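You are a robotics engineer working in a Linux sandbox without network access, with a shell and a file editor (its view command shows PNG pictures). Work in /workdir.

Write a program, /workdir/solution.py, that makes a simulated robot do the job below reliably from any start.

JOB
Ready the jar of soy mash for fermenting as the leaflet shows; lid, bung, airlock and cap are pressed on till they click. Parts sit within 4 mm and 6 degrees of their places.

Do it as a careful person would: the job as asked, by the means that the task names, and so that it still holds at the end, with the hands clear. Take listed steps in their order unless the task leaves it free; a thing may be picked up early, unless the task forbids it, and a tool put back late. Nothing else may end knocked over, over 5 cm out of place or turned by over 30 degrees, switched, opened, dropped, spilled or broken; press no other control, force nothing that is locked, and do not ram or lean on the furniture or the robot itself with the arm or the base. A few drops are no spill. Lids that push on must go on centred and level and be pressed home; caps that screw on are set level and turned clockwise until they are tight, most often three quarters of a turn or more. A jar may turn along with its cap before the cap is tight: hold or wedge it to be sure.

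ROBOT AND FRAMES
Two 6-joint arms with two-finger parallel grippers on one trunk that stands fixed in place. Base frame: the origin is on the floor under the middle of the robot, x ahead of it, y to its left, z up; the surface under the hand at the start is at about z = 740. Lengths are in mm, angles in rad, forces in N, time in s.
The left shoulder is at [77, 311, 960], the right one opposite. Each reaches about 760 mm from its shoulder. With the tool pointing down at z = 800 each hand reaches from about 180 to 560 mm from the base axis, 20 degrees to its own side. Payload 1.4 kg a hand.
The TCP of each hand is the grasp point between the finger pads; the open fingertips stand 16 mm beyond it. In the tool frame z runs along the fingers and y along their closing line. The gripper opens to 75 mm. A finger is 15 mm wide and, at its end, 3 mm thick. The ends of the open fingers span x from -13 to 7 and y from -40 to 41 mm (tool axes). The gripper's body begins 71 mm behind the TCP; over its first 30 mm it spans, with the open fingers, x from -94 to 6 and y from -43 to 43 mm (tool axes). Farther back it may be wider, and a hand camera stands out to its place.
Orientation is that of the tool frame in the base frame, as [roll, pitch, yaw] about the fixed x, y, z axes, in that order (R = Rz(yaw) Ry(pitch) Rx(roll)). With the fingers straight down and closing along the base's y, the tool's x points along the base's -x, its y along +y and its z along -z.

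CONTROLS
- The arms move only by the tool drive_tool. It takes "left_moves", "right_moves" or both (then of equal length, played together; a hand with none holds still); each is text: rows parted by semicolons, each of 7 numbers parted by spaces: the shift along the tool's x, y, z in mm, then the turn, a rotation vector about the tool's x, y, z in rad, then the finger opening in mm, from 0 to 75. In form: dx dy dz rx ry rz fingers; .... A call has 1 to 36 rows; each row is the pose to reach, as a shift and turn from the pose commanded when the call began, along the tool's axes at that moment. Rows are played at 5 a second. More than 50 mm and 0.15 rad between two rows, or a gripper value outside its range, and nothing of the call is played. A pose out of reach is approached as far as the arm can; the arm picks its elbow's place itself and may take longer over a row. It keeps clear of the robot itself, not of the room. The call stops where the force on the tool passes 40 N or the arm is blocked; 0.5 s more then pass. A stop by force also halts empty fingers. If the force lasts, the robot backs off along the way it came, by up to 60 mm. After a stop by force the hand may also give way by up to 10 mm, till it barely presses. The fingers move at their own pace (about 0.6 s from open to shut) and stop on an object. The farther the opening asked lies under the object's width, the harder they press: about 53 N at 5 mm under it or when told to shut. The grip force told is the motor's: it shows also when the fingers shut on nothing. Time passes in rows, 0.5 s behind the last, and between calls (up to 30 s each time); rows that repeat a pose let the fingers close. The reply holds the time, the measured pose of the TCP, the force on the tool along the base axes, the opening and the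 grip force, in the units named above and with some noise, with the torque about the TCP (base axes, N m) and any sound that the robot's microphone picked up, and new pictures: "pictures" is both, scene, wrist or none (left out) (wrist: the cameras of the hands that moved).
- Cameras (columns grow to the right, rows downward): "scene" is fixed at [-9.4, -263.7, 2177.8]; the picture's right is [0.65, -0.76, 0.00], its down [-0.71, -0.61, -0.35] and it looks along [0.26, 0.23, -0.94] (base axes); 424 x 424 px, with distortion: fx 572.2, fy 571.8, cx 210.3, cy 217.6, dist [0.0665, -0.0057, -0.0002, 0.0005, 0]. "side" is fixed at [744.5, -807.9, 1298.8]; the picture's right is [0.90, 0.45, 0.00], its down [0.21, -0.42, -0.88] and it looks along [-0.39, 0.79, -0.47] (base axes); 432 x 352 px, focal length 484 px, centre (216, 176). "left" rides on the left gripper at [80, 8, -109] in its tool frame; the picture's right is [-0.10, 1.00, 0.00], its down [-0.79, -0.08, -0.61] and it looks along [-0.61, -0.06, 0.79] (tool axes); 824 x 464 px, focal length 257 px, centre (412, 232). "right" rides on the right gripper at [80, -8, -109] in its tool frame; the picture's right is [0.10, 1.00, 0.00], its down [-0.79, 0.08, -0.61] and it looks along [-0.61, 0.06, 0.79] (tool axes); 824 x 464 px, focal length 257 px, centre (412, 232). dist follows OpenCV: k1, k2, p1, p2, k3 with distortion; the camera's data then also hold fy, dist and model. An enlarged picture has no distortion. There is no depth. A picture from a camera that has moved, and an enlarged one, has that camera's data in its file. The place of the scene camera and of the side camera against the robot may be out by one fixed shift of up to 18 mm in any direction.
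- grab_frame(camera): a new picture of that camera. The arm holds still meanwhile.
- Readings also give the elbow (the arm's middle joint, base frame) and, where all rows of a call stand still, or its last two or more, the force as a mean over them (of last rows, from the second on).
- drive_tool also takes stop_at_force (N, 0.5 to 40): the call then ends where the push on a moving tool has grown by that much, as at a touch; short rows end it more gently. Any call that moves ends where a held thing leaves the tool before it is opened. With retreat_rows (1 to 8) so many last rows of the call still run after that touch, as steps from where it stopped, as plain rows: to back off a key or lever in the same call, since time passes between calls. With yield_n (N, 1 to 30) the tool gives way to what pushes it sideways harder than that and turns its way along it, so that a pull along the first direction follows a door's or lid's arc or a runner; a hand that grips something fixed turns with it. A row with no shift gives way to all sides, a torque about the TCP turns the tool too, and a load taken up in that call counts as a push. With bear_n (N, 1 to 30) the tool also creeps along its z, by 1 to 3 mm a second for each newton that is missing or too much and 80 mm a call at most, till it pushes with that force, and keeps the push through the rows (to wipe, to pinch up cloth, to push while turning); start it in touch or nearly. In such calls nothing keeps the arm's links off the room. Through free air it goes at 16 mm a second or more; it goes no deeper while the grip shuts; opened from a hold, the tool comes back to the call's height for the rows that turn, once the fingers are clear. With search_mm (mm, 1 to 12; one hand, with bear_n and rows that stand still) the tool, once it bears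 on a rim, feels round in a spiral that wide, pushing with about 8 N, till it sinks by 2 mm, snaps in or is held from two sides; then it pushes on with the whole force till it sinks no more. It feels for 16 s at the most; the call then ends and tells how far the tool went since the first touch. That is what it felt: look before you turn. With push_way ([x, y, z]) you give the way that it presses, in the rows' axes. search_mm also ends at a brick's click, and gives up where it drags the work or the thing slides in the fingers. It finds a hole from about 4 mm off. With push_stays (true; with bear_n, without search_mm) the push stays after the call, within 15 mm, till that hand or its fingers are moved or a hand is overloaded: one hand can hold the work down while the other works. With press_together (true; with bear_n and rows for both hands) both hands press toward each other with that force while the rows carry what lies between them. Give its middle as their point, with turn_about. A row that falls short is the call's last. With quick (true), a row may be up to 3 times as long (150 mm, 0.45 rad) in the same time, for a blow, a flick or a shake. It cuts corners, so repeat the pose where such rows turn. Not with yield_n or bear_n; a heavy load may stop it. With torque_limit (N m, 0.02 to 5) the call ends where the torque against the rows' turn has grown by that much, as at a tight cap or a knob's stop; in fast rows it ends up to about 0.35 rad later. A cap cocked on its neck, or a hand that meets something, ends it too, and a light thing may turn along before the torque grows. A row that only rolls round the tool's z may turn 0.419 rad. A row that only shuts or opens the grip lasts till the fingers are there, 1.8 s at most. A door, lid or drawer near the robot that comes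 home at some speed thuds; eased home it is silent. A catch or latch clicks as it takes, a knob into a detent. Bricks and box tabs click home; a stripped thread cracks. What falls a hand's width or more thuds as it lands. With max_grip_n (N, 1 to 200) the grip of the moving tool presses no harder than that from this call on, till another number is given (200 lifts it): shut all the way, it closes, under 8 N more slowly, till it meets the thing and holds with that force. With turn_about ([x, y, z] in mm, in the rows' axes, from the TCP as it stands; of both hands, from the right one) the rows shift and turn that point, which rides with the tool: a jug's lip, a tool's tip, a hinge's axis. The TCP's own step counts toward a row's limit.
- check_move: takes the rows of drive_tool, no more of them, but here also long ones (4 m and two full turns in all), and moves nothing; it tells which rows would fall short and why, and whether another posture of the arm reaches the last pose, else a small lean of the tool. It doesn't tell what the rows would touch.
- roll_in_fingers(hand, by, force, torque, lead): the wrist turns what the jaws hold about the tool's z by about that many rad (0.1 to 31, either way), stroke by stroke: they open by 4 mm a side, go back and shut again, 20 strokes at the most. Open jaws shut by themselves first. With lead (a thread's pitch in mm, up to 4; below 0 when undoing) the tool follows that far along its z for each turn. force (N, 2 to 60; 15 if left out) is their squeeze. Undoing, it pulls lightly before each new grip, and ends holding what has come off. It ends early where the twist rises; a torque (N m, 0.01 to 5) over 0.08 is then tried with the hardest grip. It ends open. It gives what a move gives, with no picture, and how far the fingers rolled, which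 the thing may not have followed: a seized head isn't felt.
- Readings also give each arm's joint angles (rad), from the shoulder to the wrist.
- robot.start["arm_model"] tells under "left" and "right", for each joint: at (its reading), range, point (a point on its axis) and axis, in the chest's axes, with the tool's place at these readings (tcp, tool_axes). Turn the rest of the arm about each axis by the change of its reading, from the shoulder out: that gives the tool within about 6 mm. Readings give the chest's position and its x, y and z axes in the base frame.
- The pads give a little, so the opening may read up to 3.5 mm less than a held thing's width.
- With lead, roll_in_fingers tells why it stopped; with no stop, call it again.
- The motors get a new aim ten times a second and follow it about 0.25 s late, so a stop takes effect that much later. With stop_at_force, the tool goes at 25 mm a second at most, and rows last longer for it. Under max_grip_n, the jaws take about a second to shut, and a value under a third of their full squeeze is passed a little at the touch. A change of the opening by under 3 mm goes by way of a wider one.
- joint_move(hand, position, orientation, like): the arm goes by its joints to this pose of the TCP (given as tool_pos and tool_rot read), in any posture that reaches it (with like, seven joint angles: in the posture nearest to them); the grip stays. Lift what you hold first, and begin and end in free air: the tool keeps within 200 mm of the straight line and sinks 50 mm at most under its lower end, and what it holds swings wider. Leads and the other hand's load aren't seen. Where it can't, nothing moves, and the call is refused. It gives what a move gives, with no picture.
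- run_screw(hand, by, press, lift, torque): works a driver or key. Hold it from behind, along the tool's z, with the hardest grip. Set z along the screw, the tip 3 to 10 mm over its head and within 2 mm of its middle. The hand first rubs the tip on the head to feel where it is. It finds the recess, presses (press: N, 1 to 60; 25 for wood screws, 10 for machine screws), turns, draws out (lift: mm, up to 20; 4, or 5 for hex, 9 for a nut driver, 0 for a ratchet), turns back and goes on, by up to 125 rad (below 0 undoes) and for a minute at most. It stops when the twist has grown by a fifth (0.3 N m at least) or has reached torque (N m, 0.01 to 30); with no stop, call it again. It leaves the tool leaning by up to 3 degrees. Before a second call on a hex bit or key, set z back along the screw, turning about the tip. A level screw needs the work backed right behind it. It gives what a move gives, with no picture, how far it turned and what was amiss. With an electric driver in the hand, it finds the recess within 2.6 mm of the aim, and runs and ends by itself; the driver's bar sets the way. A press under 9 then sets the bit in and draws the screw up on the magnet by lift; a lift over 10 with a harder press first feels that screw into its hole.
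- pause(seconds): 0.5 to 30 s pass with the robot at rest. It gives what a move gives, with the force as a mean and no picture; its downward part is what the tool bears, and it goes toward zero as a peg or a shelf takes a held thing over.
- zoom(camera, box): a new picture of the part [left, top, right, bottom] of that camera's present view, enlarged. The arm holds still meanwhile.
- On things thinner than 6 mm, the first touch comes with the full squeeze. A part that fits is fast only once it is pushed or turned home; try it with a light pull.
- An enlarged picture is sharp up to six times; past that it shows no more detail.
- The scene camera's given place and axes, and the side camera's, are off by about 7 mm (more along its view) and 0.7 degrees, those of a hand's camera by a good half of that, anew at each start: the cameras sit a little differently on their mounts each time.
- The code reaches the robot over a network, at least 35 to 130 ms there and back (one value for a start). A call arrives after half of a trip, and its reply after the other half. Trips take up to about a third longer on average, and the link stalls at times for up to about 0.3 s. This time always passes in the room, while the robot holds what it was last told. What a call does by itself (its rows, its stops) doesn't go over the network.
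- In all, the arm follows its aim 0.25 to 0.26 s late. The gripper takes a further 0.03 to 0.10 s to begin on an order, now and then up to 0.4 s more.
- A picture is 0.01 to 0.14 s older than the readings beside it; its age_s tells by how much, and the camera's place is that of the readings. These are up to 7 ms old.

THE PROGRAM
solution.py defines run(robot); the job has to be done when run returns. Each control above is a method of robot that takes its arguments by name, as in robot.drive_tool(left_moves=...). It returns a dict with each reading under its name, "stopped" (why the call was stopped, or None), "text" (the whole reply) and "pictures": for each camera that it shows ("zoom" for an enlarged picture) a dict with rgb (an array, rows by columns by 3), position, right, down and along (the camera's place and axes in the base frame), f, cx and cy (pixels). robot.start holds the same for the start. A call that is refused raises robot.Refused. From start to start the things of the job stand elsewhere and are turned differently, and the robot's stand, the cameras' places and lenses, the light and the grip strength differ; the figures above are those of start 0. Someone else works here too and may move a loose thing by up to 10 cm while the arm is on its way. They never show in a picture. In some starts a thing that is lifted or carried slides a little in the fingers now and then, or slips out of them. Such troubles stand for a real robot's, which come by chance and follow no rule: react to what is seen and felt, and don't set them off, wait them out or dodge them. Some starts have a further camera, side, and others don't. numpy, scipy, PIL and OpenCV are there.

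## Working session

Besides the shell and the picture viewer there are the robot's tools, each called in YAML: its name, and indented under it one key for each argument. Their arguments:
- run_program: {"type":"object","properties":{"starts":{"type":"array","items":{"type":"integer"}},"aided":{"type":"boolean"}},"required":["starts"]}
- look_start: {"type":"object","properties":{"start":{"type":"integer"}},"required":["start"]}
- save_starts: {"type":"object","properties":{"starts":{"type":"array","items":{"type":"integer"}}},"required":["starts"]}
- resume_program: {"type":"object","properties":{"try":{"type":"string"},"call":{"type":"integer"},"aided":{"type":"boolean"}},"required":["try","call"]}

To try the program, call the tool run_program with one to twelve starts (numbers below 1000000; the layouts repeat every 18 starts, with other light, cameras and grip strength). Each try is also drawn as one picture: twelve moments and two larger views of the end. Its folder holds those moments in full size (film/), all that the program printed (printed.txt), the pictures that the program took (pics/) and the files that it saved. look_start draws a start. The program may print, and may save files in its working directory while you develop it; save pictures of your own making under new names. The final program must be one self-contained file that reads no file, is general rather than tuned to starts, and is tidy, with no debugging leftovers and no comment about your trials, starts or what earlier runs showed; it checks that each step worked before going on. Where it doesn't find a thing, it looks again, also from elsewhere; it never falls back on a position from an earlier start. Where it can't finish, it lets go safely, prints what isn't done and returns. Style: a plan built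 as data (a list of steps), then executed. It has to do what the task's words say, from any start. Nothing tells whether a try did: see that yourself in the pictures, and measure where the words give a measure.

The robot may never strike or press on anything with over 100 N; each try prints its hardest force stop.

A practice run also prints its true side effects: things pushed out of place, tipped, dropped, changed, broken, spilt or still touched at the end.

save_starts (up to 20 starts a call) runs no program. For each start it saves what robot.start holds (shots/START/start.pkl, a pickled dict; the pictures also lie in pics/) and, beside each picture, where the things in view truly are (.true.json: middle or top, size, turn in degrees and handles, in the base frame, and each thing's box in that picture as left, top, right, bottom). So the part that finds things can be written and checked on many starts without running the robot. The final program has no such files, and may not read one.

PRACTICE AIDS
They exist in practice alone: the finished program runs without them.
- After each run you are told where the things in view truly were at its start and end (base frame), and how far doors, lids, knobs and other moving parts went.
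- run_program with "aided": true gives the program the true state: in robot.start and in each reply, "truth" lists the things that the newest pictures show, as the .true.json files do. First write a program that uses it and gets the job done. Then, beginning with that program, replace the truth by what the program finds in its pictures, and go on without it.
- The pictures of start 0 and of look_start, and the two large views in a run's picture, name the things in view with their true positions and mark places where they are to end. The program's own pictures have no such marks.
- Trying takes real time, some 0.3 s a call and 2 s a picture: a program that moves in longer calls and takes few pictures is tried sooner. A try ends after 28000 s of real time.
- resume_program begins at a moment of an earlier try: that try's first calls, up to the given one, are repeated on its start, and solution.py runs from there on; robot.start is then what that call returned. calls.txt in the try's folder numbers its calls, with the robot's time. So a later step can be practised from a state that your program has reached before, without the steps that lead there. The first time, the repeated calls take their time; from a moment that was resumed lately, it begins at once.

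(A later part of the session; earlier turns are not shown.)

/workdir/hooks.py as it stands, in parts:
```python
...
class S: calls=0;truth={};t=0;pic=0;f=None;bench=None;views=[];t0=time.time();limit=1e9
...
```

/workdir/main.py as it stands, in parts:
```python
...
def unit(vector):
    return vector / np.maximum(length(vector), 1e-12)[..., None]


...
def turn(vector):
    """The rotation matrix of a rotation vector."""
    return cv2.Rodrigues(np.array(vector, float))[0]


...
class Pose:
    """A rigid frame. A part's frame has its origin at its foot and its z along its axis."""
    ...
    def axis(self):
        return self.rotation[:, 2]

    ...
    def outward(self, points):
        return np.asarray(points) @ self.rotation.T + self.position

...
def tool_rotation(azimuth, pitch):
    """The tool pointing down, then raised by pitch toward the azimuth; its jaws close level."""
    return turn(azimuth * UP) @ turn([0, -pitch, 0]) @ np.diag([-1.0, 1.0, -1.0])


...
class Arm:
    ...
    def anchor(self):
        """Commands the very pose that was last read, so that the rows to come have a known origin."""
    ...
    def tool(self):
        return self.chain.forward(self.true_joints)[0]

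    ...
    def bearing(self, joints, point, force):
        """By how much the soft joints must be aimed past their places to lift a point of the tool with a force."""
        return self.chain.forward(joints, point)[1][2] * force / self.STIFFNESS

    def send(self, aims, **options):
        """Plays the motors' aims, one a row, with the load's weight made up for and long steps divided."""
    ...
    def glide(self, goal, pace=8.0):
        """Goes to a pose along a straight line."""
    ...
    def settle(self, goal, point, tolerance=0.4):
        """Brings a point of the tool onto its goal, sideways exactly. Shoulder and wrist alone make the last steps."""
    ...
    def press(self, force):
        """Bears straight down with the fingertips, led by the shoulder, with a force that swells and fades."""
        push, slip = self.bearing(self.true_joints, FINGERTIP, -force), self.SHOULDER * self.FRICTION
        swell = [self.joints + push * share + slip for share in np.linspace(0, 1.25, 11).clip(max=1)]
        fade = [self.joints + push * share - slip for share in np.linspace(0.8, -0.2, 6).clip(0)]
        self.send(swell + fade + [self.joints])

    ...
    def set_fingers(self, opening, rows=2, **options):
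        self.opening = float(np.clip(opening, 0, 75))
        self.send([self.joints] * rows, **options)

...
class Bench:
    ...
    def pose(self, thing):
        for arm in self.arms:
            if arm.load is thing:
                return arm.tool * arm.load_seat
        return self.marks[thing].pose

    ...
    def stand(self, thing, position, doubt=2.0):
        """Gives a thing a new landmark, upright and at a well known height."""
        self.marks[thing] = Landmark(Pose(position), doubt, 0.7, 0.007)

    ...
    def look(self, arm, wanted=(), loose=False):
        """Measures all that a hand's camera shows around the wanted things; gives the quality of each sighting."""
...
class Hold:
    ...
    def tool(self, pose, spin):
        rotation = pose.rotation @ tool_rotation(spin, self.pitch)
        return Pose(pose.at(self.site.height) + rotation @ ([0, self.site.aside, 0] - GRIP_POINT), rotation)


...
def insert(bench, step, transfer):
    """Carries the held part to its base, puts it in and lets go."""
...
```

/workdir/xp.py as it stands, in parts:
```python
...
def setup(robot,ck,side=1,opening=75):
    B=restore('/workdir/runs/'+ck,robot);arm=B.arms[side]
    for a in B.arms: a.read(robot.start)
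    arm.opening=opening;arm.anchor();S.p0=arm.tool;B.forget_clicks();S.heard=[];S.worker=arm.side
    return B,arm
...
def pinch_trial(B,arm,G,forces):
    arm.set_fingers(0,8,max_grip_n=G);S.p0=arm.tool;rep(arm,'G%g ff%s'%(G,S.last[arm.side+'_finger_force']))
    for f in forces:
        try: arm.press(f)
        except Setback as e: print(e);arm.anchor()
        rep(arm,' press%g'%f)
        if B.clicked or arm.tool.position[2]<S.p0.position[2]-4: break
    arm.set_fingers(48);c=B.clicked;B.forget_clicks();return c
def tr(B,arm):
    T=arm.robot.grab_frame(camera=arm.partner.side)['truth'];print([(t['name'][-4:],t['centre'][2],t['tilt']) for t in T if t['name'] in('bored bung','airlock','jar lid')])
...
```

```bash
cd /workdir && cat >> xp.py <<'E'
def heard():
    h=' '.join(S.heard);S.heard=[];return h
def try_press(arm,f):
    try: arm.press(f)
    except Setback as e: arm.anchor()
def goto(B,arm,R,h,off=0,roll=0,point=GRIP_POINT,along=0):
    R=turn(R[:,2]*roll*DEGREE)@R;t=Pose(B.pose(BUNG).position+UP*(4+h)+R[:,1]*off+unit(R[:,2]*[1,1,0])*along-R@point,R)
    arm.glide(t,5);arm.settle(t,point,0.5)
def unlatch(B,arm,R):
    arm.set_fingers(48);goto(B,arm,R,27);arm.set_fingers(0,4,max_grip_n=12);heard();h=''
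    for f in 7.5,8.2,9,10,11,13:
        j=arm.joints.copy();push=arm.bearing(arm.true_joints,GRIP_POINT,f);slip=-arm.SHOULDER*arm.FRICTION
        try: arm.send([j+push*s+slip for s in (0.3,0.6,0.8,1,1)]+[j]*2)
        except Setback as e: arm.anchor()
        h=heard()
        if 'pop' in h: break
    arm.set_fingers(48);return '%g:%s'%(f,h+heard())
def relook(B,arm):
    B.stand(BUNG,B.pose(BUNG).position,1.5);B.stand(AIRLOCK,B.pose(BUNG).position+4*UP,1.5);B.stand(LID,B.pose(BUNG).position-20*UP,1.5)
    for a in arm,arm.partner: B.look(a,[BUNG,AIRLOCK])
    T={t['name']:t['centre'][2] for t in S.truth};return T.get('bored bung'),T.get('airlock')
def series(robot,method,n,seed=0,ck='059_start212/ck7.pkl'):
    B,arm=setup(robot,ck,opening=48);R=tool_rotation(np.arctan2(*arm.tool.axis[1::-1]),85*DEGREE);rng=np.random.default_rng(seed);out=[]
    for k in range(n):
        tag,h=method(B,arm,R,rng);out.append('%s %s'%(tag,h))
        if 'pop' in h:
            arm.set_fingers(48);goto(B,arm,R,25);arm.set_fingers(0,6,max_grip_n=2);try_press(arm,4.5);h=heard();out[-1]+=' AGAIN '+h
            if 'snap' not in h: break
        u=unlatch(B,arm,R)
        for _ in range(2):
            if u.count('snap')>=u.count('pop'): u=unlatch(B,arm,R)
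        z=relook(B,arm)
        if z not in((881,907),(880,906)): out.append('%s %s'%(u,z))
        if z[0] is None or z[1] is None or z[0]>882 or abs(z[1]-907)>3: break
    print(len(out),'; '.join(out))
def m_pinch(G=1,h=25,so=0.8,sr=1.2):
    def m(B,arm,R,rng):
        off,roll=rng.normal(size=2)*[so,sr];goto(B,arm,R,h,off,roll);hh=arm.tool.outward(GRIP_POINT)[2]-B.pose(BUNG).position[2]-4
        arm.set_fingers(0,6,max_grip_n=G);heard()
        for f in 3.5,4.5:
            try_press(arm,f);s=heard()
            if s: break
        arm.set_fingers(48);return '%.1f/%.1f/h%.0f/%g'%(off,roll,hh,f),s+heard()
    return m
E
cat > solution.py <<'E'
import sys
sys.path.insert(0,'/workdir')
from xp import *
def run(robot): series(robot,m_pinch(1.75),25)
E
```

```text
(no output)
```

resume_program:
  try: "059_start212"
  call: 311
  aided: true

```text
start 212: the program ran to its end; ended at 538 s after 17 calls; force stops 0; side effects: none; picture: runs/062_start212/film.png
truly, at the start (base frame, mm): mash jar middle [537.0, 52.0, 800.0], turned -83.0 degrees; pressing plate middle [654.0, 424.0, 770.0], turned -171.0 degrees; stoneware weight middle [473.0, 385.0, 758.0], turned -90.0 degrees; stoneware weight middle [473.0, 295.0, 758.0], turned -90.0 degrees; sealing ring middle [568.0, 215.0, 754.0], turned -90.0 degrees; airlock float middle [486.0, -388.0, 754.0], turned 24.0 degrees; dial thermometer middle [396.0, -134.0, 774.0], turned -125.0 degrees; jar lid middle [566.0, -111.0, 765.0], turned 167.0 degrees; bored bung middle [411.0, -292.0, 751.0], turned 143.0 degrees; airlock middle [368.0, -140.0, 773.0], turned 177.0 degrees; airlock cap middle [436.0, -354.0, 753.0], turned 14.0 degrees; airlock board middle [533.0, -210.0,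 765.0], turned -90.0 degrees; weight board middle [533.0, 290.0, 745.0], turned -90.0 degrees; gift box left front ear middle [273.0, -109.0, 581.0], turned to -0.0 degrees (shut 90.0, open 0.0); gift box left side middle [273.0, -7.0, 581.0], turned to 0.0 degrees (shut 90.0, open 0.0)
truly, at the end (base frame, mm): mash jar middle [538.0, 53.0, 800.0], turned -83.0 degrees; pressing plate middle [536.0, 70.0, 829.0], turned 128.0 degrees; stoneware weight middle [536.0, 70.0, 819.0], turned -125.0 degrees; stoneware weight middle [536.0, 70.0, 835.0], turned -111.0 degrees; sealing ring middle [536.0, 69.0, 844.0], turned -108.0 degrees; airlock float middle [486.0, -388.0, 754.0], turned 24.0 degrees; dial thermometer middle [396.0, -134.0, 774.0], turned -125.0 degrees; jar lid middle [536.0, 69.0, 865.0], turned 168.0 degrees; bored bung middle [536.0, 69.0, 883.0], turned 173.0 degrees; airlock middle [536.0, 69.0, 907.0], turned -175.0 degrees; airlock cap middle [436.0, -354.0, 753.0], turned 14.0 degrees; weight board middle [533.0, 290.0, 745.0], turned -90.0 degrees; jar leaflet middle [799.0, 87.0, 873.0], turned -90.0 degrees; airlock board middle [533.0, -210.0, 765.0], turned -90.0 degrees; gift box left side middle [273.0, -7.0, 581.0], turned to 0.0 degrees (shut 90.0, open 0.0)
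truly, parts that move: gift box left front ear turns from 90 (shut) to 0 (open) degrees: -0 at the start, -0 to -0 on the way, -0 at the end; gift box left side turns from 90 (shut) to 0 (open) degrees: 0 at the start, 0 to 0 on the way, 0 at the end
2 0.1/-0.2/h25/3.5 snap; 7.5:pop (883.0, 907.0)
```

```bash
cd /workdir && cat > solution.py <<'E'
import sys
sys.path.insert(0,'/workdir')
from xp import *
def run(robot):
    B,arm=setup(robot,'059_start212/ck7.pkl',opening=48);R=tool_rotation(np.arctan2(*arm.tool.axis[1::-1]),85*DEGREE)
    pinch_trial(B,arm,1,[3.5,4])
    for G,o in (1,0),(1.75,0),(3,0),(1,33.5),(1,33),(1,32):
        goto(B,arm,R,30);arm.set_fingers(o,8,max_grip_n=G);z=arm.tool.position[2];out=[G,o,arm.width,S.last['right_finger_force']]
        for f in 2,3,4,5,6,7,8,10,12,14:
            try_press(arm,f);out.append('%g:%.1f%s'%(f,arm.tool.position[2]-z,heard()))
            if arm.tool.position[2]<z-3: break
        print(*out);arm.set_fingers(48)
    tr(B,arm)
E
grep -h "fingers 0 -> 3[345]" runs/05[79]*/trace.txt | grep " 89[0-9]\.\| 90[0-9]\." | cut -c1-70
```

```text
[339 556] fingers 0 -> 33.8 tool [547.6  60.8 899.8] F [ 1.2  1.  -0.6
[318 560] fingers 0 -> 33.5 tool [534.4  -0.6 898.4] F [ 1.1  0.9 -0.3
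[327 535] fingers 0 -> 33.5 tool [516.2  51.7 896.3] F [-0.2  0.7 -1. 
[299 499] fingers 0 -> 33.9 tool [498.9  56.7 899.1] F [ 0.5 -0.4 -0.1
[341 622] fingers 0 -> 33.7 tool [514.3 -35.5 897.1] F [0.2 1.1 0.3]
[311 538] fingers 0 -> 33.4 tool [517.1  13.7 899.2] F [0.3 0.1 0.8]
[296 501] fingers 0 -> 33.6 tool [489.6  -2.5 901.8] F [-0.1  0.4 -0.3
[307 533] fingers 0 -> 33.5 tool [547.   67.5 898.7] F [ 0.  -0.1  0.4
[273 494] fingers 0 -> 33.8 tool [504.1 -17.1 897.5] F [0.  0.8 1.2]
[283 487] fingers 0 -> 33.2 tool [518.    7.6 897.2] F [0.5 1.3 0.5]
[350 596] fingers 0 -> 33.6 tool [ 513.3 -126.7  901.6] F [-0.2  0.2  
[306 501] fingers 0 -> 33.6 tool [565.5  39.7 898.3] F [-0.3 -0.9  0.1
[374 626] fingers 0 -> 33.3 tool [487.4  18.  899.6] F [ 0.4 -0.3 -0.4
[312 518] fingers 0 -> 33.8 tool [524.3  64.6 896. ] F [-0.2  0.8  0.1
[318 529] fingers 0 -> 33.8 tool [523.8  65.4 896.9] F [1.4 0.5 0.8]
[323 540] fingers 0 -> 33.8 tool [523.7  65.3 897.2] F [-0.3  0.4 -0.8
```

resume_program:
  try: "059_start212"
  call: 311
  aided: true

```text
start 212: the program crashed; ended at 662 s after 51 calls; force stops 0; side effects: jar airlock is still touched; picture: runs/063_start212/film.png
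truly, at the start (base frame, mm): mash jar middle [537.0, 52.0, 800.0], turned -83.0 degrees; pressing plate middle [654.0, 424.0, 770.0], turned -171.0 degrees; stoneware weight middle [473.0, 385.0, 758.0], turned -90.0 degrees; stoneware weight middle [473.0, 295.0, 758.0], turned -90.0 degrees; sealing ring middle [568.0, 215.0, 754.0], turned -90.0 degrees; airlock float middle [486.0, -388.0, 754.0], turned 24.0 degrees; dial thermometer middle [396.0, -134.0, 774.0], turned -125.0 degrees; jar lid middle [566.0, -111.0, 765.0], turned 167.0 degrees; bored bung middle [411.0, -292.0, 751.0], turned 143.0 degrees; airlock middle [368.0, -140.0, 773.0], turned 177.0 degrees; airlock cap middle [436.0, -354.0, 753.0], turned 14.0 degrees; airlock board middle [533.0, -210.0, 765.0], turned -90.0 degrees; weight board middle [533.0, 290.0, 745.0], turned -90.0 degrees; gift box left front ear middle [273.0, -109.0, 581.0], turned to -0.0 degrees (shut 90.0, open 0.0); gift box left side middle [273.0, -7.0, 581.0], turned to 0.0 degrees (shut 90.0, open 0.0)
truly, at the end (base frame, mm): mash jar middle [537.0, 52.0, 800.0], turned -83.0 degrees; pressing plate middle [536.0, 70.0, 829.0], turned 128.0 degrees; stoneware weight middle [536.0, 69.0, 819.0], turned -125.0 degrees; stoneware weight middle [535.0, 69.0, 835.0], turned -111.0 degrees; sealing ring middle [536.0, 69.0, 844.0], turned -108.0 degrees; airlock float middle [486.0, -388.0, 754.0], turned 24.0 degrees; dial thermometer middle [396.0, -134.0, 774.0], turned -125.0 degrees; jar lid middle [535.0, 69.0, 865.0], turned 168.0 degrees; bored bung middle [535.0, 69.0, 881.0], turned 173.0 degrees; airlock middle [535.0, 69.0, 905.0], turned -175.0 degrees; airlock cap middle [436.0, -354.0, 753.0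], turned 14.0 degrees; weight board middle [533.0, 290.0, 745.0], turned -90.0 degrees; jar leaflet middle [799.0, 87.0, 873.0], turned -90.0 degrees; airlock board middle [533.0, -210.0, 765.0], turned -90.0 degrees; gift box left side middle [273.0, -7.0, 581.0], turned to 0.0 degrees (shut 90.0, open 0.0); gift box left front ear middle [273.0, -109.0, 581.0], turned to -0.0 degrees (shut 90.0, open 0.0)
truly, parts that move: gift box left front ear turns from 90 (shut) to 0 (open) degrees: -0 at the start, -0 to -0 on the way, -0 at the end; gift box left side turns from 90 (shut) to 0 (open) degrees: 0 at the start, 0 to 0 on the way, 0 at the end
G1 ff6.2 [0.0, 0.0, 0.0, 0.0, 0.0, 0.0] F [-0.7, -0.1, -0.9] w 34.0 []
 press3.5 [-0.3, 0.5, -1.0, -0.0, 0.1, -0.0] F [1.9, 1.7, 0.8] w 34.0 ['snap']
1 0 33.7 5.9 2:0.3 3:0.1 4:0.2 5:0.1 6:0.5 7:0.2 8:-15.8
1.75 0 33.7 6.2 2:-0.3 3:-0.3 4:-0.2 5:-0.2 6:-0.2 7:-0.2 8:-9.7
3 0 33.7 5.9 2:-0.1 3:-0.1 4:0.0 5:-0.1 6:0.0 7:-1.3 8:-8.1
1 33.5 34.0 1.8 2:-0.2 3:-2.0 4:-9.3
Traceback (most recent call last):
  File "solution.py", line 8, in run
    goto(B,arm,R,30);arm.set_fingers(o,8,max_grip_n=G);z=arm.tool.position[2];out=[G,o,arm.width,S.last['right_finger_force']]
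                     ~~~~~~~~~~~~~~~^^^^^^^^^^^^^^^^^^
  File "/workdir/hooks.py", line 41, in g
    r=f(*a,**k)
  File "/workdir/main.py", line 1228, in set_fingers
    self.send([self.joints] * rows, **options)
    ~~~~~~~~~^^^^^^^^^^^^^^^^^^^^^^^^^^^^^^^^^
  File "/workdir/main.py", line 1138, in send
    raise Setback(f"the {self.side} arm did not get there ({reply['stopped'] or 'out of reach'})")
main.Setback: the right arm did not get there (stopped in row 8 (right hand): the held thing left the tool; the commanded pose is now the measured one)
```

```bash
cd /workdir; ls; wc -l src/*.py main.py
```

```text
__pycache__
ba.py
build.py
dev.py
dev_solution.py
dimfit.py
dims.py
ed.py
ev.sh
fake.py
fits004.pkl
hooks.py
kin.py
ld.py
load.py
lv.py
main.py
mont.py
old
pics
plot.py
probe.py
runs
seg.sh
sh.py
shapes.py
shots
solution.py
src
start0
sum.sh
t1.py
t10.py
t11.py
t12.py
t13.py
t14.py
t15.py
t16.py
t17.py
t18.py
t19.py
t2.py
t20.py
t21.py
t22.py
t23.py
t24.py
t25.py
t26.py
t27.py
t28.py
t29.py
t3.py
t30.py
t31.py
t32.py
t33.py
t34.py
t35.py
t36.py
t37.py
t38.py
t4.py
t5.py
t6.py
t7.py
t8.py
t9.py
tr.sh
truths.py
vis.py
xp.py
   200 src/10_geometry.py
   366 src/20_vision.py
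   117 src/25_shapes.py
    66 src/30_cameras.py
    73 src/35_world.py
   176 src/40_survey.py
   223 src/50_arm.py
   329 src/60_bench.py
   144 src/70_planning.py
   289 src/80_work.py
    55 src/90_run.py
  2058 main.py
  4096 total
```

```bash
cd /workdir; cat src/25_shapes.py src/80_work.py src/90_run.py
```

```text
# ---------------------------------------------------------------------------------- the things and the plan

def tube(inner, outer, low, high):
    return [(inner, low), (outer, low), (outer, high), (inner, high)]


@dataclass
class Colour:
    """A colour against the table's: the logarithms of red to green, blue to green and brightness."""

    mean: tuple
    spread: tuple

    def likeness(self, tints):
        return (1 / (1 + (((tints - np.float32(self.mean)) / np.float32(self.spread)) ** 2).sum(-1) ** 2))


@dataclass
class Site:
    """Where the fingers take a part: at a height on its axis, or so far aside of it; and how wide it is there."""

    height: float
    width: float
    aside: float = 0.0
    cost: float = 0.0


@dataclass(eq=False)
class Thing:
    """A thing on the table; rests lists the tilts, in degrees, at which it can lie there."""

    name: str
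    shape: Shape
    colour: Colour
    weight: float = 0.0
    sites: tuple = ()
    rests: tuple = (0,)


@dataclass
class Press:
    """How a part is pressed till it clicks: at which height on it, with the fingers how far apart, and the forces to try."""

    height: float
    span: float
    forces: tuple
    pitches: tuple = (36, 42, 48)  # of the tool, in degrees, the best first
    pinched: bool = False  # between the pads, not under the fingertips


@dataclass
class Step:
    """Puts a part on the axis of its base. The heights are those of the part's foot over the base's foot."""

    part: Thing
    base: Thing
    entry: float  # where it could first touch
    seat: float  # where it is home
    slide: float = 0.0  # how far above its seat it may be let go
    press: Press = None  # for a part that clicks home
    centred: bool = False  # for a part that nothing but the hand centres in the jar

    def __str__(self):
        return f"fit the {self.part.name} to the {self.base.name}"

    @property
    def depth(self):
        """How far the part must be led in."""
        return self.entry - self.seat - self.slide


CLOTH = Colour((0, 0, -0.05), (0.06, 0.06, 0.6))
WOOD = Colour((0.19, -0.14, 0.15), (0.14, 0.12, 0.4))
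WHITE = Colour((0.14, 0.08, 0.3), (0.09, 0.09, 0.35))
BROWN = Colour((0.5, -0.35, -0.6), (0.3, 0.25, 0.5))
GREY = Colour((0.155, 0.025, -0.03), (0.07, 0.06, 0.3))

JAR = Thing("jar", Shape(tube(53.2, 54, 63, 73), tube(0, 49.7, 4.5, 67.5)), Colour((0.38, -0.13, -0.4), (0.3, 0.25, 0.5)))
GLASS = Shape([(0, 0), (54, 0), (54, 100.5), (46.5, 100.5), (46.5, 120), (43, 120), (43, 67.5), (0, 67.5)])
TOWER = Shape(tube(0, 30, -70, 22))  # the room left round the capped airlock, which a light knock unlatches
SLEEVE = Thing("sleeve", Shape(tube(2.8, 8, 10, 75.5)), Colour((0.1, 0.05, 0.1), (0.15, 0.12, 0.6)))
SLEEVE_OFFSET = 79.2
LOW_POST = Thing("low post", Shape(tube(5, 12, 0, 20)), BROWN)
HIGH_POST = Thing("high post", Shape(tube(3, 10, 0, 40)), BROWN)
PLATE = Thing("pressing plate", Shape([(0, 0), (39.5, 0), (41.5, 2), (41.5, 5), (6, 5), (6, 46), (5, 47), (0, 47)]),
              WHITE, 0.36, (Site(39, 12),))
WEIGHTS = [Thing(name, Shape([(6.9, 0), (27, 0), (27, 16), (7.9, 16), (6.9, 15)]), GREY, 0.77, (Site(15, 54),))
           for name in ("first weight", "second weight")]
RING = Thing("sealing ring", Shape([(49, 0), (53.8, 0), (53.8, 9), (48, 9), (48, 1)]),
             Colour((0.75, -0.53, -0.4), (0.3, 0.22, 0.5)), 0.2, (Site(11.5, 6, 51), Site(11.5, 6, -51)))
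LID = Thing("lid", Shape([(10.3, 10), (47.5, 10), (47.5, 0), (52.5, 0), (52.5, 14), (25, 14), (25, 30), (11.1, 30), (10.3, 29.2)]),
            WHITE, 0.85, (Site(25, 50),))
BUNG = Thing("bung", Shape([(4.9, 0), (9.2, 0), (10, 0.8), (10, 11), (15, 11), (15, 22), (5.5, 22), (4.9, 21.4)]),
             Colour((0.14, 0.08, -1.4), (0.15, 0.15, 0.7)), 0.1, (Site(21.5, 30), Site(17, 30, cost=1)), (0, 90, 180))
AIRLOCK = Thing("airlock", Shape([(0, 0), (3.35, 0), (4.55, 1.2), (4.55, 20.6), (17, 20.6), (17, 66), (14, 66), (14, 24), (0, 24)],
                                 clear=True),
                Colour((0.07, 0.09, -0.08), (0.09, 0.07, 0.35)), 0.18, (Site(50, 34), Site(42, 34, cost=1)), (0, 90, 180))
FLOAT = Thing("float", Shape([(0, 0), (11, 0), (11, 27), (10, 28), (0, 28)]),
              Colour((-0.55, -0.4, -0.1), (0.38, 0.25, 0.6)), 0.05, (Site(25, 22), Site(17, 22, cost=1)), (0, 90))
CAP = Thing("cap", Shape([(0, 10), (17.5, 10), (17.5, 0), (21, 0), (21, 13), (20, 14), (0, 14)]),
            Colour((1.15, -0.08, -0.9), (0.55, 0.25, 0.7)), 0.1, (Site(11.5, 42), Site(7, 42, cost=1)), (0, 90, 180))
THERMOMETER = Thing("thermometer", Shape([(0, 0), (1, 0), (2.5, 3.5), (2.5, 54), (15, 54), (16, 55), (16, 66.2), (15, 67.2), (0, 67.2)]),
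                    Colour((0.14, 0.05, -0.1), (0.09, 0.1, 0.9)), 0.25, (Site(60.5, 32), Site(40, 5, cost=2), Site(28, 5, cost=3)), (76, 90, 180))

LEVEL = (85, 78, 70, 60, 50)  # a level tool presses with the least push to the side
PLAN = [
    Step(PLATE, JAR, entry=120, seat=65.5, slide=6, centred=True),
    Step(WEIGHTS[0], PLATE, entry=47, seat=5, slide=28, centred=True),
    Step(WEIGHTS[1], PLATE, entry=47, seat=21, slide=16, centred=True),
    Step(RING, JAR, entry=120, seat=100.5, slide=19),
    Step(LID, JAR, entry=120, seat=110, slide=2, press=Press(30, 30, (11, 16, 20, 24))),
    Step(BUNG, LID, entry=30, seat=20, slide=4, press=Press(22, 16, (4, 7, 11, 16))),
    Step(AIRLOCK, BUNG, entry=22, seat=2, slide=8, press=Press(25, 48, (3.5, 4.5, 6), LEVEL, pinched=True)),
    Step(FLOAT, AIRLOCK, entry=66, seat=30, slide=30),
    Step(CAP, AIRLOCK, entry=66, seat=56, slide=5, press=Press(14, 0, (2.5, 4, 6, 9), LEVEL)),
    Step(THERMOMETER, SLEEVE, entry=75.5, seat=21.5, slide=36),
]
# ---------------------------------------------------------------------------------- the work

def take(bench, step):
    """Measures a part from close by and picks it up; gives the transfer that this begins."""
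    part = step.part
    for _ in range(4):
        before = bench.pose(part)
        bench.suspect = before.at(part.shape.middle)
        transfer = plan_transfer(bench, step)
        arm = transfer.arm
        bench.tried.append(transfer.pick)
        bench.move(arm, raised(transfer.pick))
        if part not in bench.look(arm, [part], loose=True):
            raise Setback(f"the {part.name} is not where it was")
        bench.suspect = None
        change = misfit(before, bench.pose(part))
        if length(change[:3]) < 6 and length(change[3:]) < 6 * DEGREE:
            break
    tool, site = transfer.pick.carried(before, bench.pose(part)), transfer.hold.site
    arm.opening = site.width + GAPE
    arm.glide(raised(tool, 30))
    arm.glide(tool, 5)
    arm.settle(tool, GRIP_POINT, 1.0)
    if not arm.grips(site):
        raise Setback(f"the fingers missed the {part.name}")
    arm.load, arm.load_seat, arm.hold, arm.misses = part, arm.tool.inverse() * bench.pose(part), transfer.hold, 0
    lift_load(bench, arm)
    bench.forget_clicks()
    return transfer


def lift_load(bench, arm):
    """Lifts the load clear of all things; one that does not come along is let go."""
    part = arm.load
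    if not arm.comes_loose():
        release(bench, arm)
        raise Setback(f"the {part.name} is stuck")
    bench.lift(arm, 25)


def resume(bench, step):
    """The transfer that goes on with a part still in a hand. One that cannot be fitted, or made out, is laid down."""
    for arm in bench.arms:
        if arm.load:
            for cost, tool in rate_places(bench, arm, step, [arm.hold] if arm.misses < 2 else []).values():
                return Transfer(cost, arm, arm.hold, arm.tool, tool)
            put_aside(bench, arm)
    return None


def release(bench, arm):
    """Lets go of the load, opening as far as there is room, and lifts the hand off it."""
    part, obstacles = arm.load, bench.obstacles(without=arm.load)
    bench.marks[part] = Landmark(bench.pose(part), 5, 5, 0.15)
    arm.load = None
    roomy = [gape for gape in (14, 20) if clearance(hand_cloud(arm.width + gape), [arm.tool], obstacles)[0] > 3]
    arm.set_fingers(arm.width + max(roomy, default=8))
    if arm.width < arm.opening - 4:
        raise Setback(f"the fingers do not open from the {part.name}")
    bench.lift(arm, 25)


def lay_down(bench, arm, tool):
    bench.move(arm, raised(tool))
    arm.glide(tool, 5)
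    release(bench, arm)


def put_aside(bench, arm):
    """Lays the load on bare table."""
    places = [place for pose in staging_poses(bench, arm, arm.load)
              for place in rate_holds(bench, arm, arm.load, pose, [arm.hold]).values()]
    if not places:
        raise Setback(f"there is no room for the {arm.load.name}")
    lay_down(bench, arm, min(places, key=lambda place: place[0])[1])


def watch(bench, arm, step, doubt):
    """Measures the held part and its base afresh with both hands' cameras; where these disagree, again and more widely."""
    expected, things = bench.pose(step.base).position, [step.base, step.part]
    for first, doubt, witnesses in (arm, doubt, 2), (arm.partner, doubt + 3, 2), (arm, doubt + 5, 1):
        bench.marks[step.part] = Landmark(bench.pose(step.part), doubt, doubt, 1.5 * DEGREE * doubt)
        bench.stand(step.base, expected, doubt)
        looks = [bench.look(hand, things) for hand in (first, first.partner)]
        quality = {thing: max(found.get(thing, 0) for found in looks) for thing in things}
        if min(quality.values()) > 0.6 and sum(step.part in found for found in looks) >= witnesses:
            arm.load_seat = arm.tool.inverse() * bench.marks[step.part].pose
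            return bench.shift_assembly(step.base, bench.pose(step.base).position - expected)
    missing = min(things, key=quality.get)
    if missing is step.base:
        del bench.marks[missing]
    else:
        arm.misses += 1
    raise Setback(f"the {missing.name} is not to be seen")


def tool_for(bench, arm, pose):
    """The tool pose that brings the load to a pose."""
    return arm.tool.carried(bench.pose(arm.load), pose)


def align(bench, arm, step):
    """Brings the held part upright and centred, just over the mouth of its base."""
    for tolerance in 0.6, 0.7, 0.8, 1.0, 1.2, 1.5, 2.0:
        goal = tool_for(bench, arm, over_base(bench, step, step.entry + 4))
        if length(goal.position - arm.tool.position) > 4:
            arm.glide(goal, 4)
        arm.settle(goal, arm.load_seat.position)
        watch(bench, arm, step, 1.5)
        miss = misfit(bench.pose(step.part), over_base(bench, step, step.entry + 4))
        if length(miss[:2]) < tolerance and -4 < miss[2] < 3 and length(miss[3:]) < 2.5 * DEGREE:
            return
    raise Setback(f"the {step.part.name} does not come into line")


def lower(bench, arm, step):
    """Lowers the held part into its base and tells whether it went in.

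    A part that is yet to be pressed or centred stops short of its seat; any other goes as deep as the fingers have room.
    """
    def depth():
        return over_base(bench, step, step.entry).position[2] - bench.pose(step.part).position[2]

    depths = step.depth + np.arange(1 if step.press or step.centred else step.slide + 1)
    tools = [tool_for(bench, arm, over_base(bench, step, height)) for height in step.entry - depths]
    gaps = clearance(hand_cloud(arm.width + 9), [tool.moved(-7 * UP) for tool in tools], bench.obstacles(without=step.part))
    last = max(np.cumprod(gaps > 0).sum() - 1, 0)
    for _ in range(3):
        if depths[last] - depth() > 10 and depth() > 2:
            arm.glide(tools[last], 3)
        elif depths[last] - depth() > 1.5:
            arm.dip(min(depths[last] - depth(), 8))
    return depth() > min(depths[last] / 2, depths[last] - 2.5)


def centre(bench, arm):
    """Brings the held part onto the jar's axis; a weight takes the plate along by its stem."""
    height = bench.pose(arm.load).position[2] - bench.pose(JAR).position[2]
    arm.settle(tool_for(bench, arm, Pose(bench.pose(JAR).at(height))), arm.load_seat.position, 0.5)


def approach(bench, step, transfer):
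    """Takes the working hand over the base of a step, and the other to where it can watch."""
    bench.tried.append(transfer.place)
    bench.move(transfer.arm, transfer.place.moved(UP * (step.depth + 25)))
    bench.move(transfer.arm.partner, watch_post(bench, step, transfer))


def insert(bench, step, transfer):
    """Carries the held part to its base, puts it in and lets go."""
    arm = transfer.arm
    approach(bench, step, transfer)
    watch(bench, arm, step, 5)
    arm.glide(tool_for(bench, arm, over_base(bench, step, step.entry + 14)))
    for _ in range(4):
        align(bench, arm, step)
        entered = lower(bench, arm, step)
        if entered and step.centred:
            centre(bench, arm)
        if entered or not arm.comes_loose():
            return release(bench, arm)
        arm.glide(tool_for(bench, arm, over_base(bench, step, step.entry + 10)), 4)
        watch(bench, arm, step, 3)
    raise Setback(f"the {step.part.name} does not go in")


def check(bench, arm, step, proud=0.0):
    """Measures whether a part sits in its place, or at most so far proud of it; a no is measured twice.

    A part that is not seen on its base at all is no longer among the known things.
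    """
    for hands, doubt in ((arm, arm.partner), 2.5), ((arm.partner, arm), 6):
        expected = over_base(bench, step, step.seat + proud / 3)
        bench.marks[step.part] = Landmark(expected, doubt, doubt + proud / 3, 1.5 * DEGREE * doubt)
        quality = max(bench.look(hand, [step.part, step.base]).get(step.part, 0) for hand in hands)
        miss = misfit(over_base(bench, step, step.seat), bench.pose(step.part))
        seen = quality > 0.6 and miss[2] > -4
        in_line = length(miss[:2]) < (2.5 if step.centred and step.base is JAR else 4)
        if seen and in_line and miss[2] < 3.5 + proud and length(miss[3:]) < (8 if proud else 5) * DEGREE:
            return True
    if not seen:
        del bench.marks[step.part]
    return False


def poise(bench, arm, step):
    """Brings a hand over a part, at a pitch at which it can press on it, unless it stands so."""
    press, seated = step.press, over_base(bench, step, step.seat)
    if abs(180 - arm.tool.tilt / DEGREE - press.pitches[0]) > 10:
        holds = [Hold(Site(press.height + 10, press.span), pitch * DEGREE) for pitch in press.pitches]
        hover = step.part.shape.height - press.height + 15
        for _, tool in list(rate_holds(bench, arm, step.part, seated, holds, 0, hover).values())[:1]:
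            bench.move(arm, raised(tool, hover))
            bench.look(arm, [step.part, step.base])


def touch(bench, arm, step):
    """Sets the fingertips on the middle of a part."""
    arm.set_fingers(step.press.span)
    for height, tolerance in (step.press.height + 9, 1.5), (step.press.height + 4, 1.0):
        over = arm.tool.moved(bench.pose(step.part).at(height) - arm.tool.outward(FINGERTIP))
        arm.glide(over, 4)
        arm.settle(over, FINGERTIP, tolerance)
    arm.dip(arm.tool.outward(FINGERTIP)[2] - over_base(bench, step, step.seat).at(step.press.height)[2])


def pinch(bench, arm, step, force):
    """Takes a part so lightly that the pads slip under little more than a force."""
    around = arm.tool.moved(bench.pose(step.part).at(step.press.height) - arm.tool.outward(GRIP_POINT))
    arm.glide(around, 5)
    arm.settle(around, GRIP_POINT, 0.8)
    arm.set_fingers(step.press.span)
    arm.set_fingers(0, 8, max_grip_n=force / 2)


def press_home(bench, arm, step):
    """Presses a part straight down, harder each time, until it clicks.

    A firm grip or a push off the middle could pry the bung loose at the moment when a part above it snaps in.
    """
    poise(bench, arm, step)
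    if not step.press.pinched:
        touch(bench, arm, step)
    for force in step.press.forces:
        if bench.latched([*bench.done, step]):
            break
        if step.press.pinched:
            pinch(bench, arm, step, force)
        with contextlib.suppress(Setback):
            arm.press(force)
        if step.press.pinched:
            arm.set_fingers(step.press.span)
    bench.lift(arm, 20)


def secure(bench, arm, step):
    """Tells whether a part that was let go is home: seen in its place, or heard to click when pressed there."""
    if not step.press:
        return check(bench, arm, step)
    if not bench.clicked and check(bench, arm, step, step.entry - step.seat - 4.5):
        press_home(bench, arm, step)
    if bench.clicked:
        bench.stand(step.part, over_base(bench, step, step.seat).position)
    return bench.clicked


def inspect(bench, step):
    """Takes both hands to where they see the place of a part, and gives the one that could press on it."""
    bench.marks[step.part] = Landmark(over_base(bench, step, step.seat))
    places = [Transfer(cost, arm, hold, tool, tool) for arm in bench.arms
              for hold, (cost, tool) in rate_places(bench, arm, step, possible_holds(step.part)).items()]
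    if not places:
        raise Setback(f"the {step.base.name} is out of reach")
    transfer = min(places, key=lambda place: place.cost)
    approach(bench, step, transfer)
    return transfer.arm


def fit(bench, step):
    """Does one step of the plan. A part that is nowhere on the table may be in its place already."""
    bench.seek(step.base)
    if step.part not in bench.marks and secure(bench, inspect(bench, step), step):
        return
    bench.seek(step.part)
    for _ in range(5):
        transfer = resume(bench, step) or take(bench, step)
        if not transfer.final:
            lay_down(bench, transfer.arm, transfer.place)
            continue
        insert(bench, step, transfer)
        if secure(bench, transfer.arm, step):
            return
        if step.part not in bench.marks:
            break
    raise Setback(f"the {step.part.name} does not stay in its place")


def withdraw(bench):
    """Frees the hands after a setback. A part that is still well held stays in its hand."""
    for arm in bench.arms:
        if arm.load and not arm.grips(arm.hold.site):
            del bench.marks[arm.load]
            arm.load = None
        if arm.load:
            lift_load(bench, arm)
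            continue
        if arm.opening == 0:
            arm.set_fingers(arm.width + 8)
        bench.lift(arm, 10)
# ---------------------------------------------------------------------------------- the job

TROUBLES = Setback, ValueError, ArithmeticError, cv2.error


def persist(bench, action, *arguments):
    """Tries an action until it works, and tells whether it did. Each new try starts from a fresh survey."""
    for setbacks in range(8):
        try:
            if setbacks:
                withdraw(bench)
                bench.survey()
            action(bench, *arguments)
            return True
        except (*TROUBLES, bench.robot.Refused) as trouble:
            print(f"Setback: {trouble}.")
    return False


def prepare(bench):
    if bench.overview is None:
        bench.survey()
    bench.calibrate()
    bench.seek(JAR)


def finish(bench):
    """Lays down what a hand still holds, and takes both hands clear."""
    for arm in bench.arms:
        if arm.load:
            put_aside(bench, arm)
    bench.park()


def carry_out(bench, plan):
    for step in plan:
        if not persist(bench, fit, step):
            return
        bench.complete(step)


def report(bench, cleared):
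    undone = [str(step) for step in PLAN[len(bench.done):]]
    if not bench.latched(bench.done):
        undone.append("press home a part that was heard to pop loose again")
    if not cleared:
        undone.append("take the hands clear")
    print("Not done: " + "; ".join(undone) + "." if undone else "The jar is ready.")


def run(robot):
    bench = Bench(robot)
    if persist(bench, prepare):
        carry_out(bench, PLAN)
    report(bench, persist(bench, finish))
```

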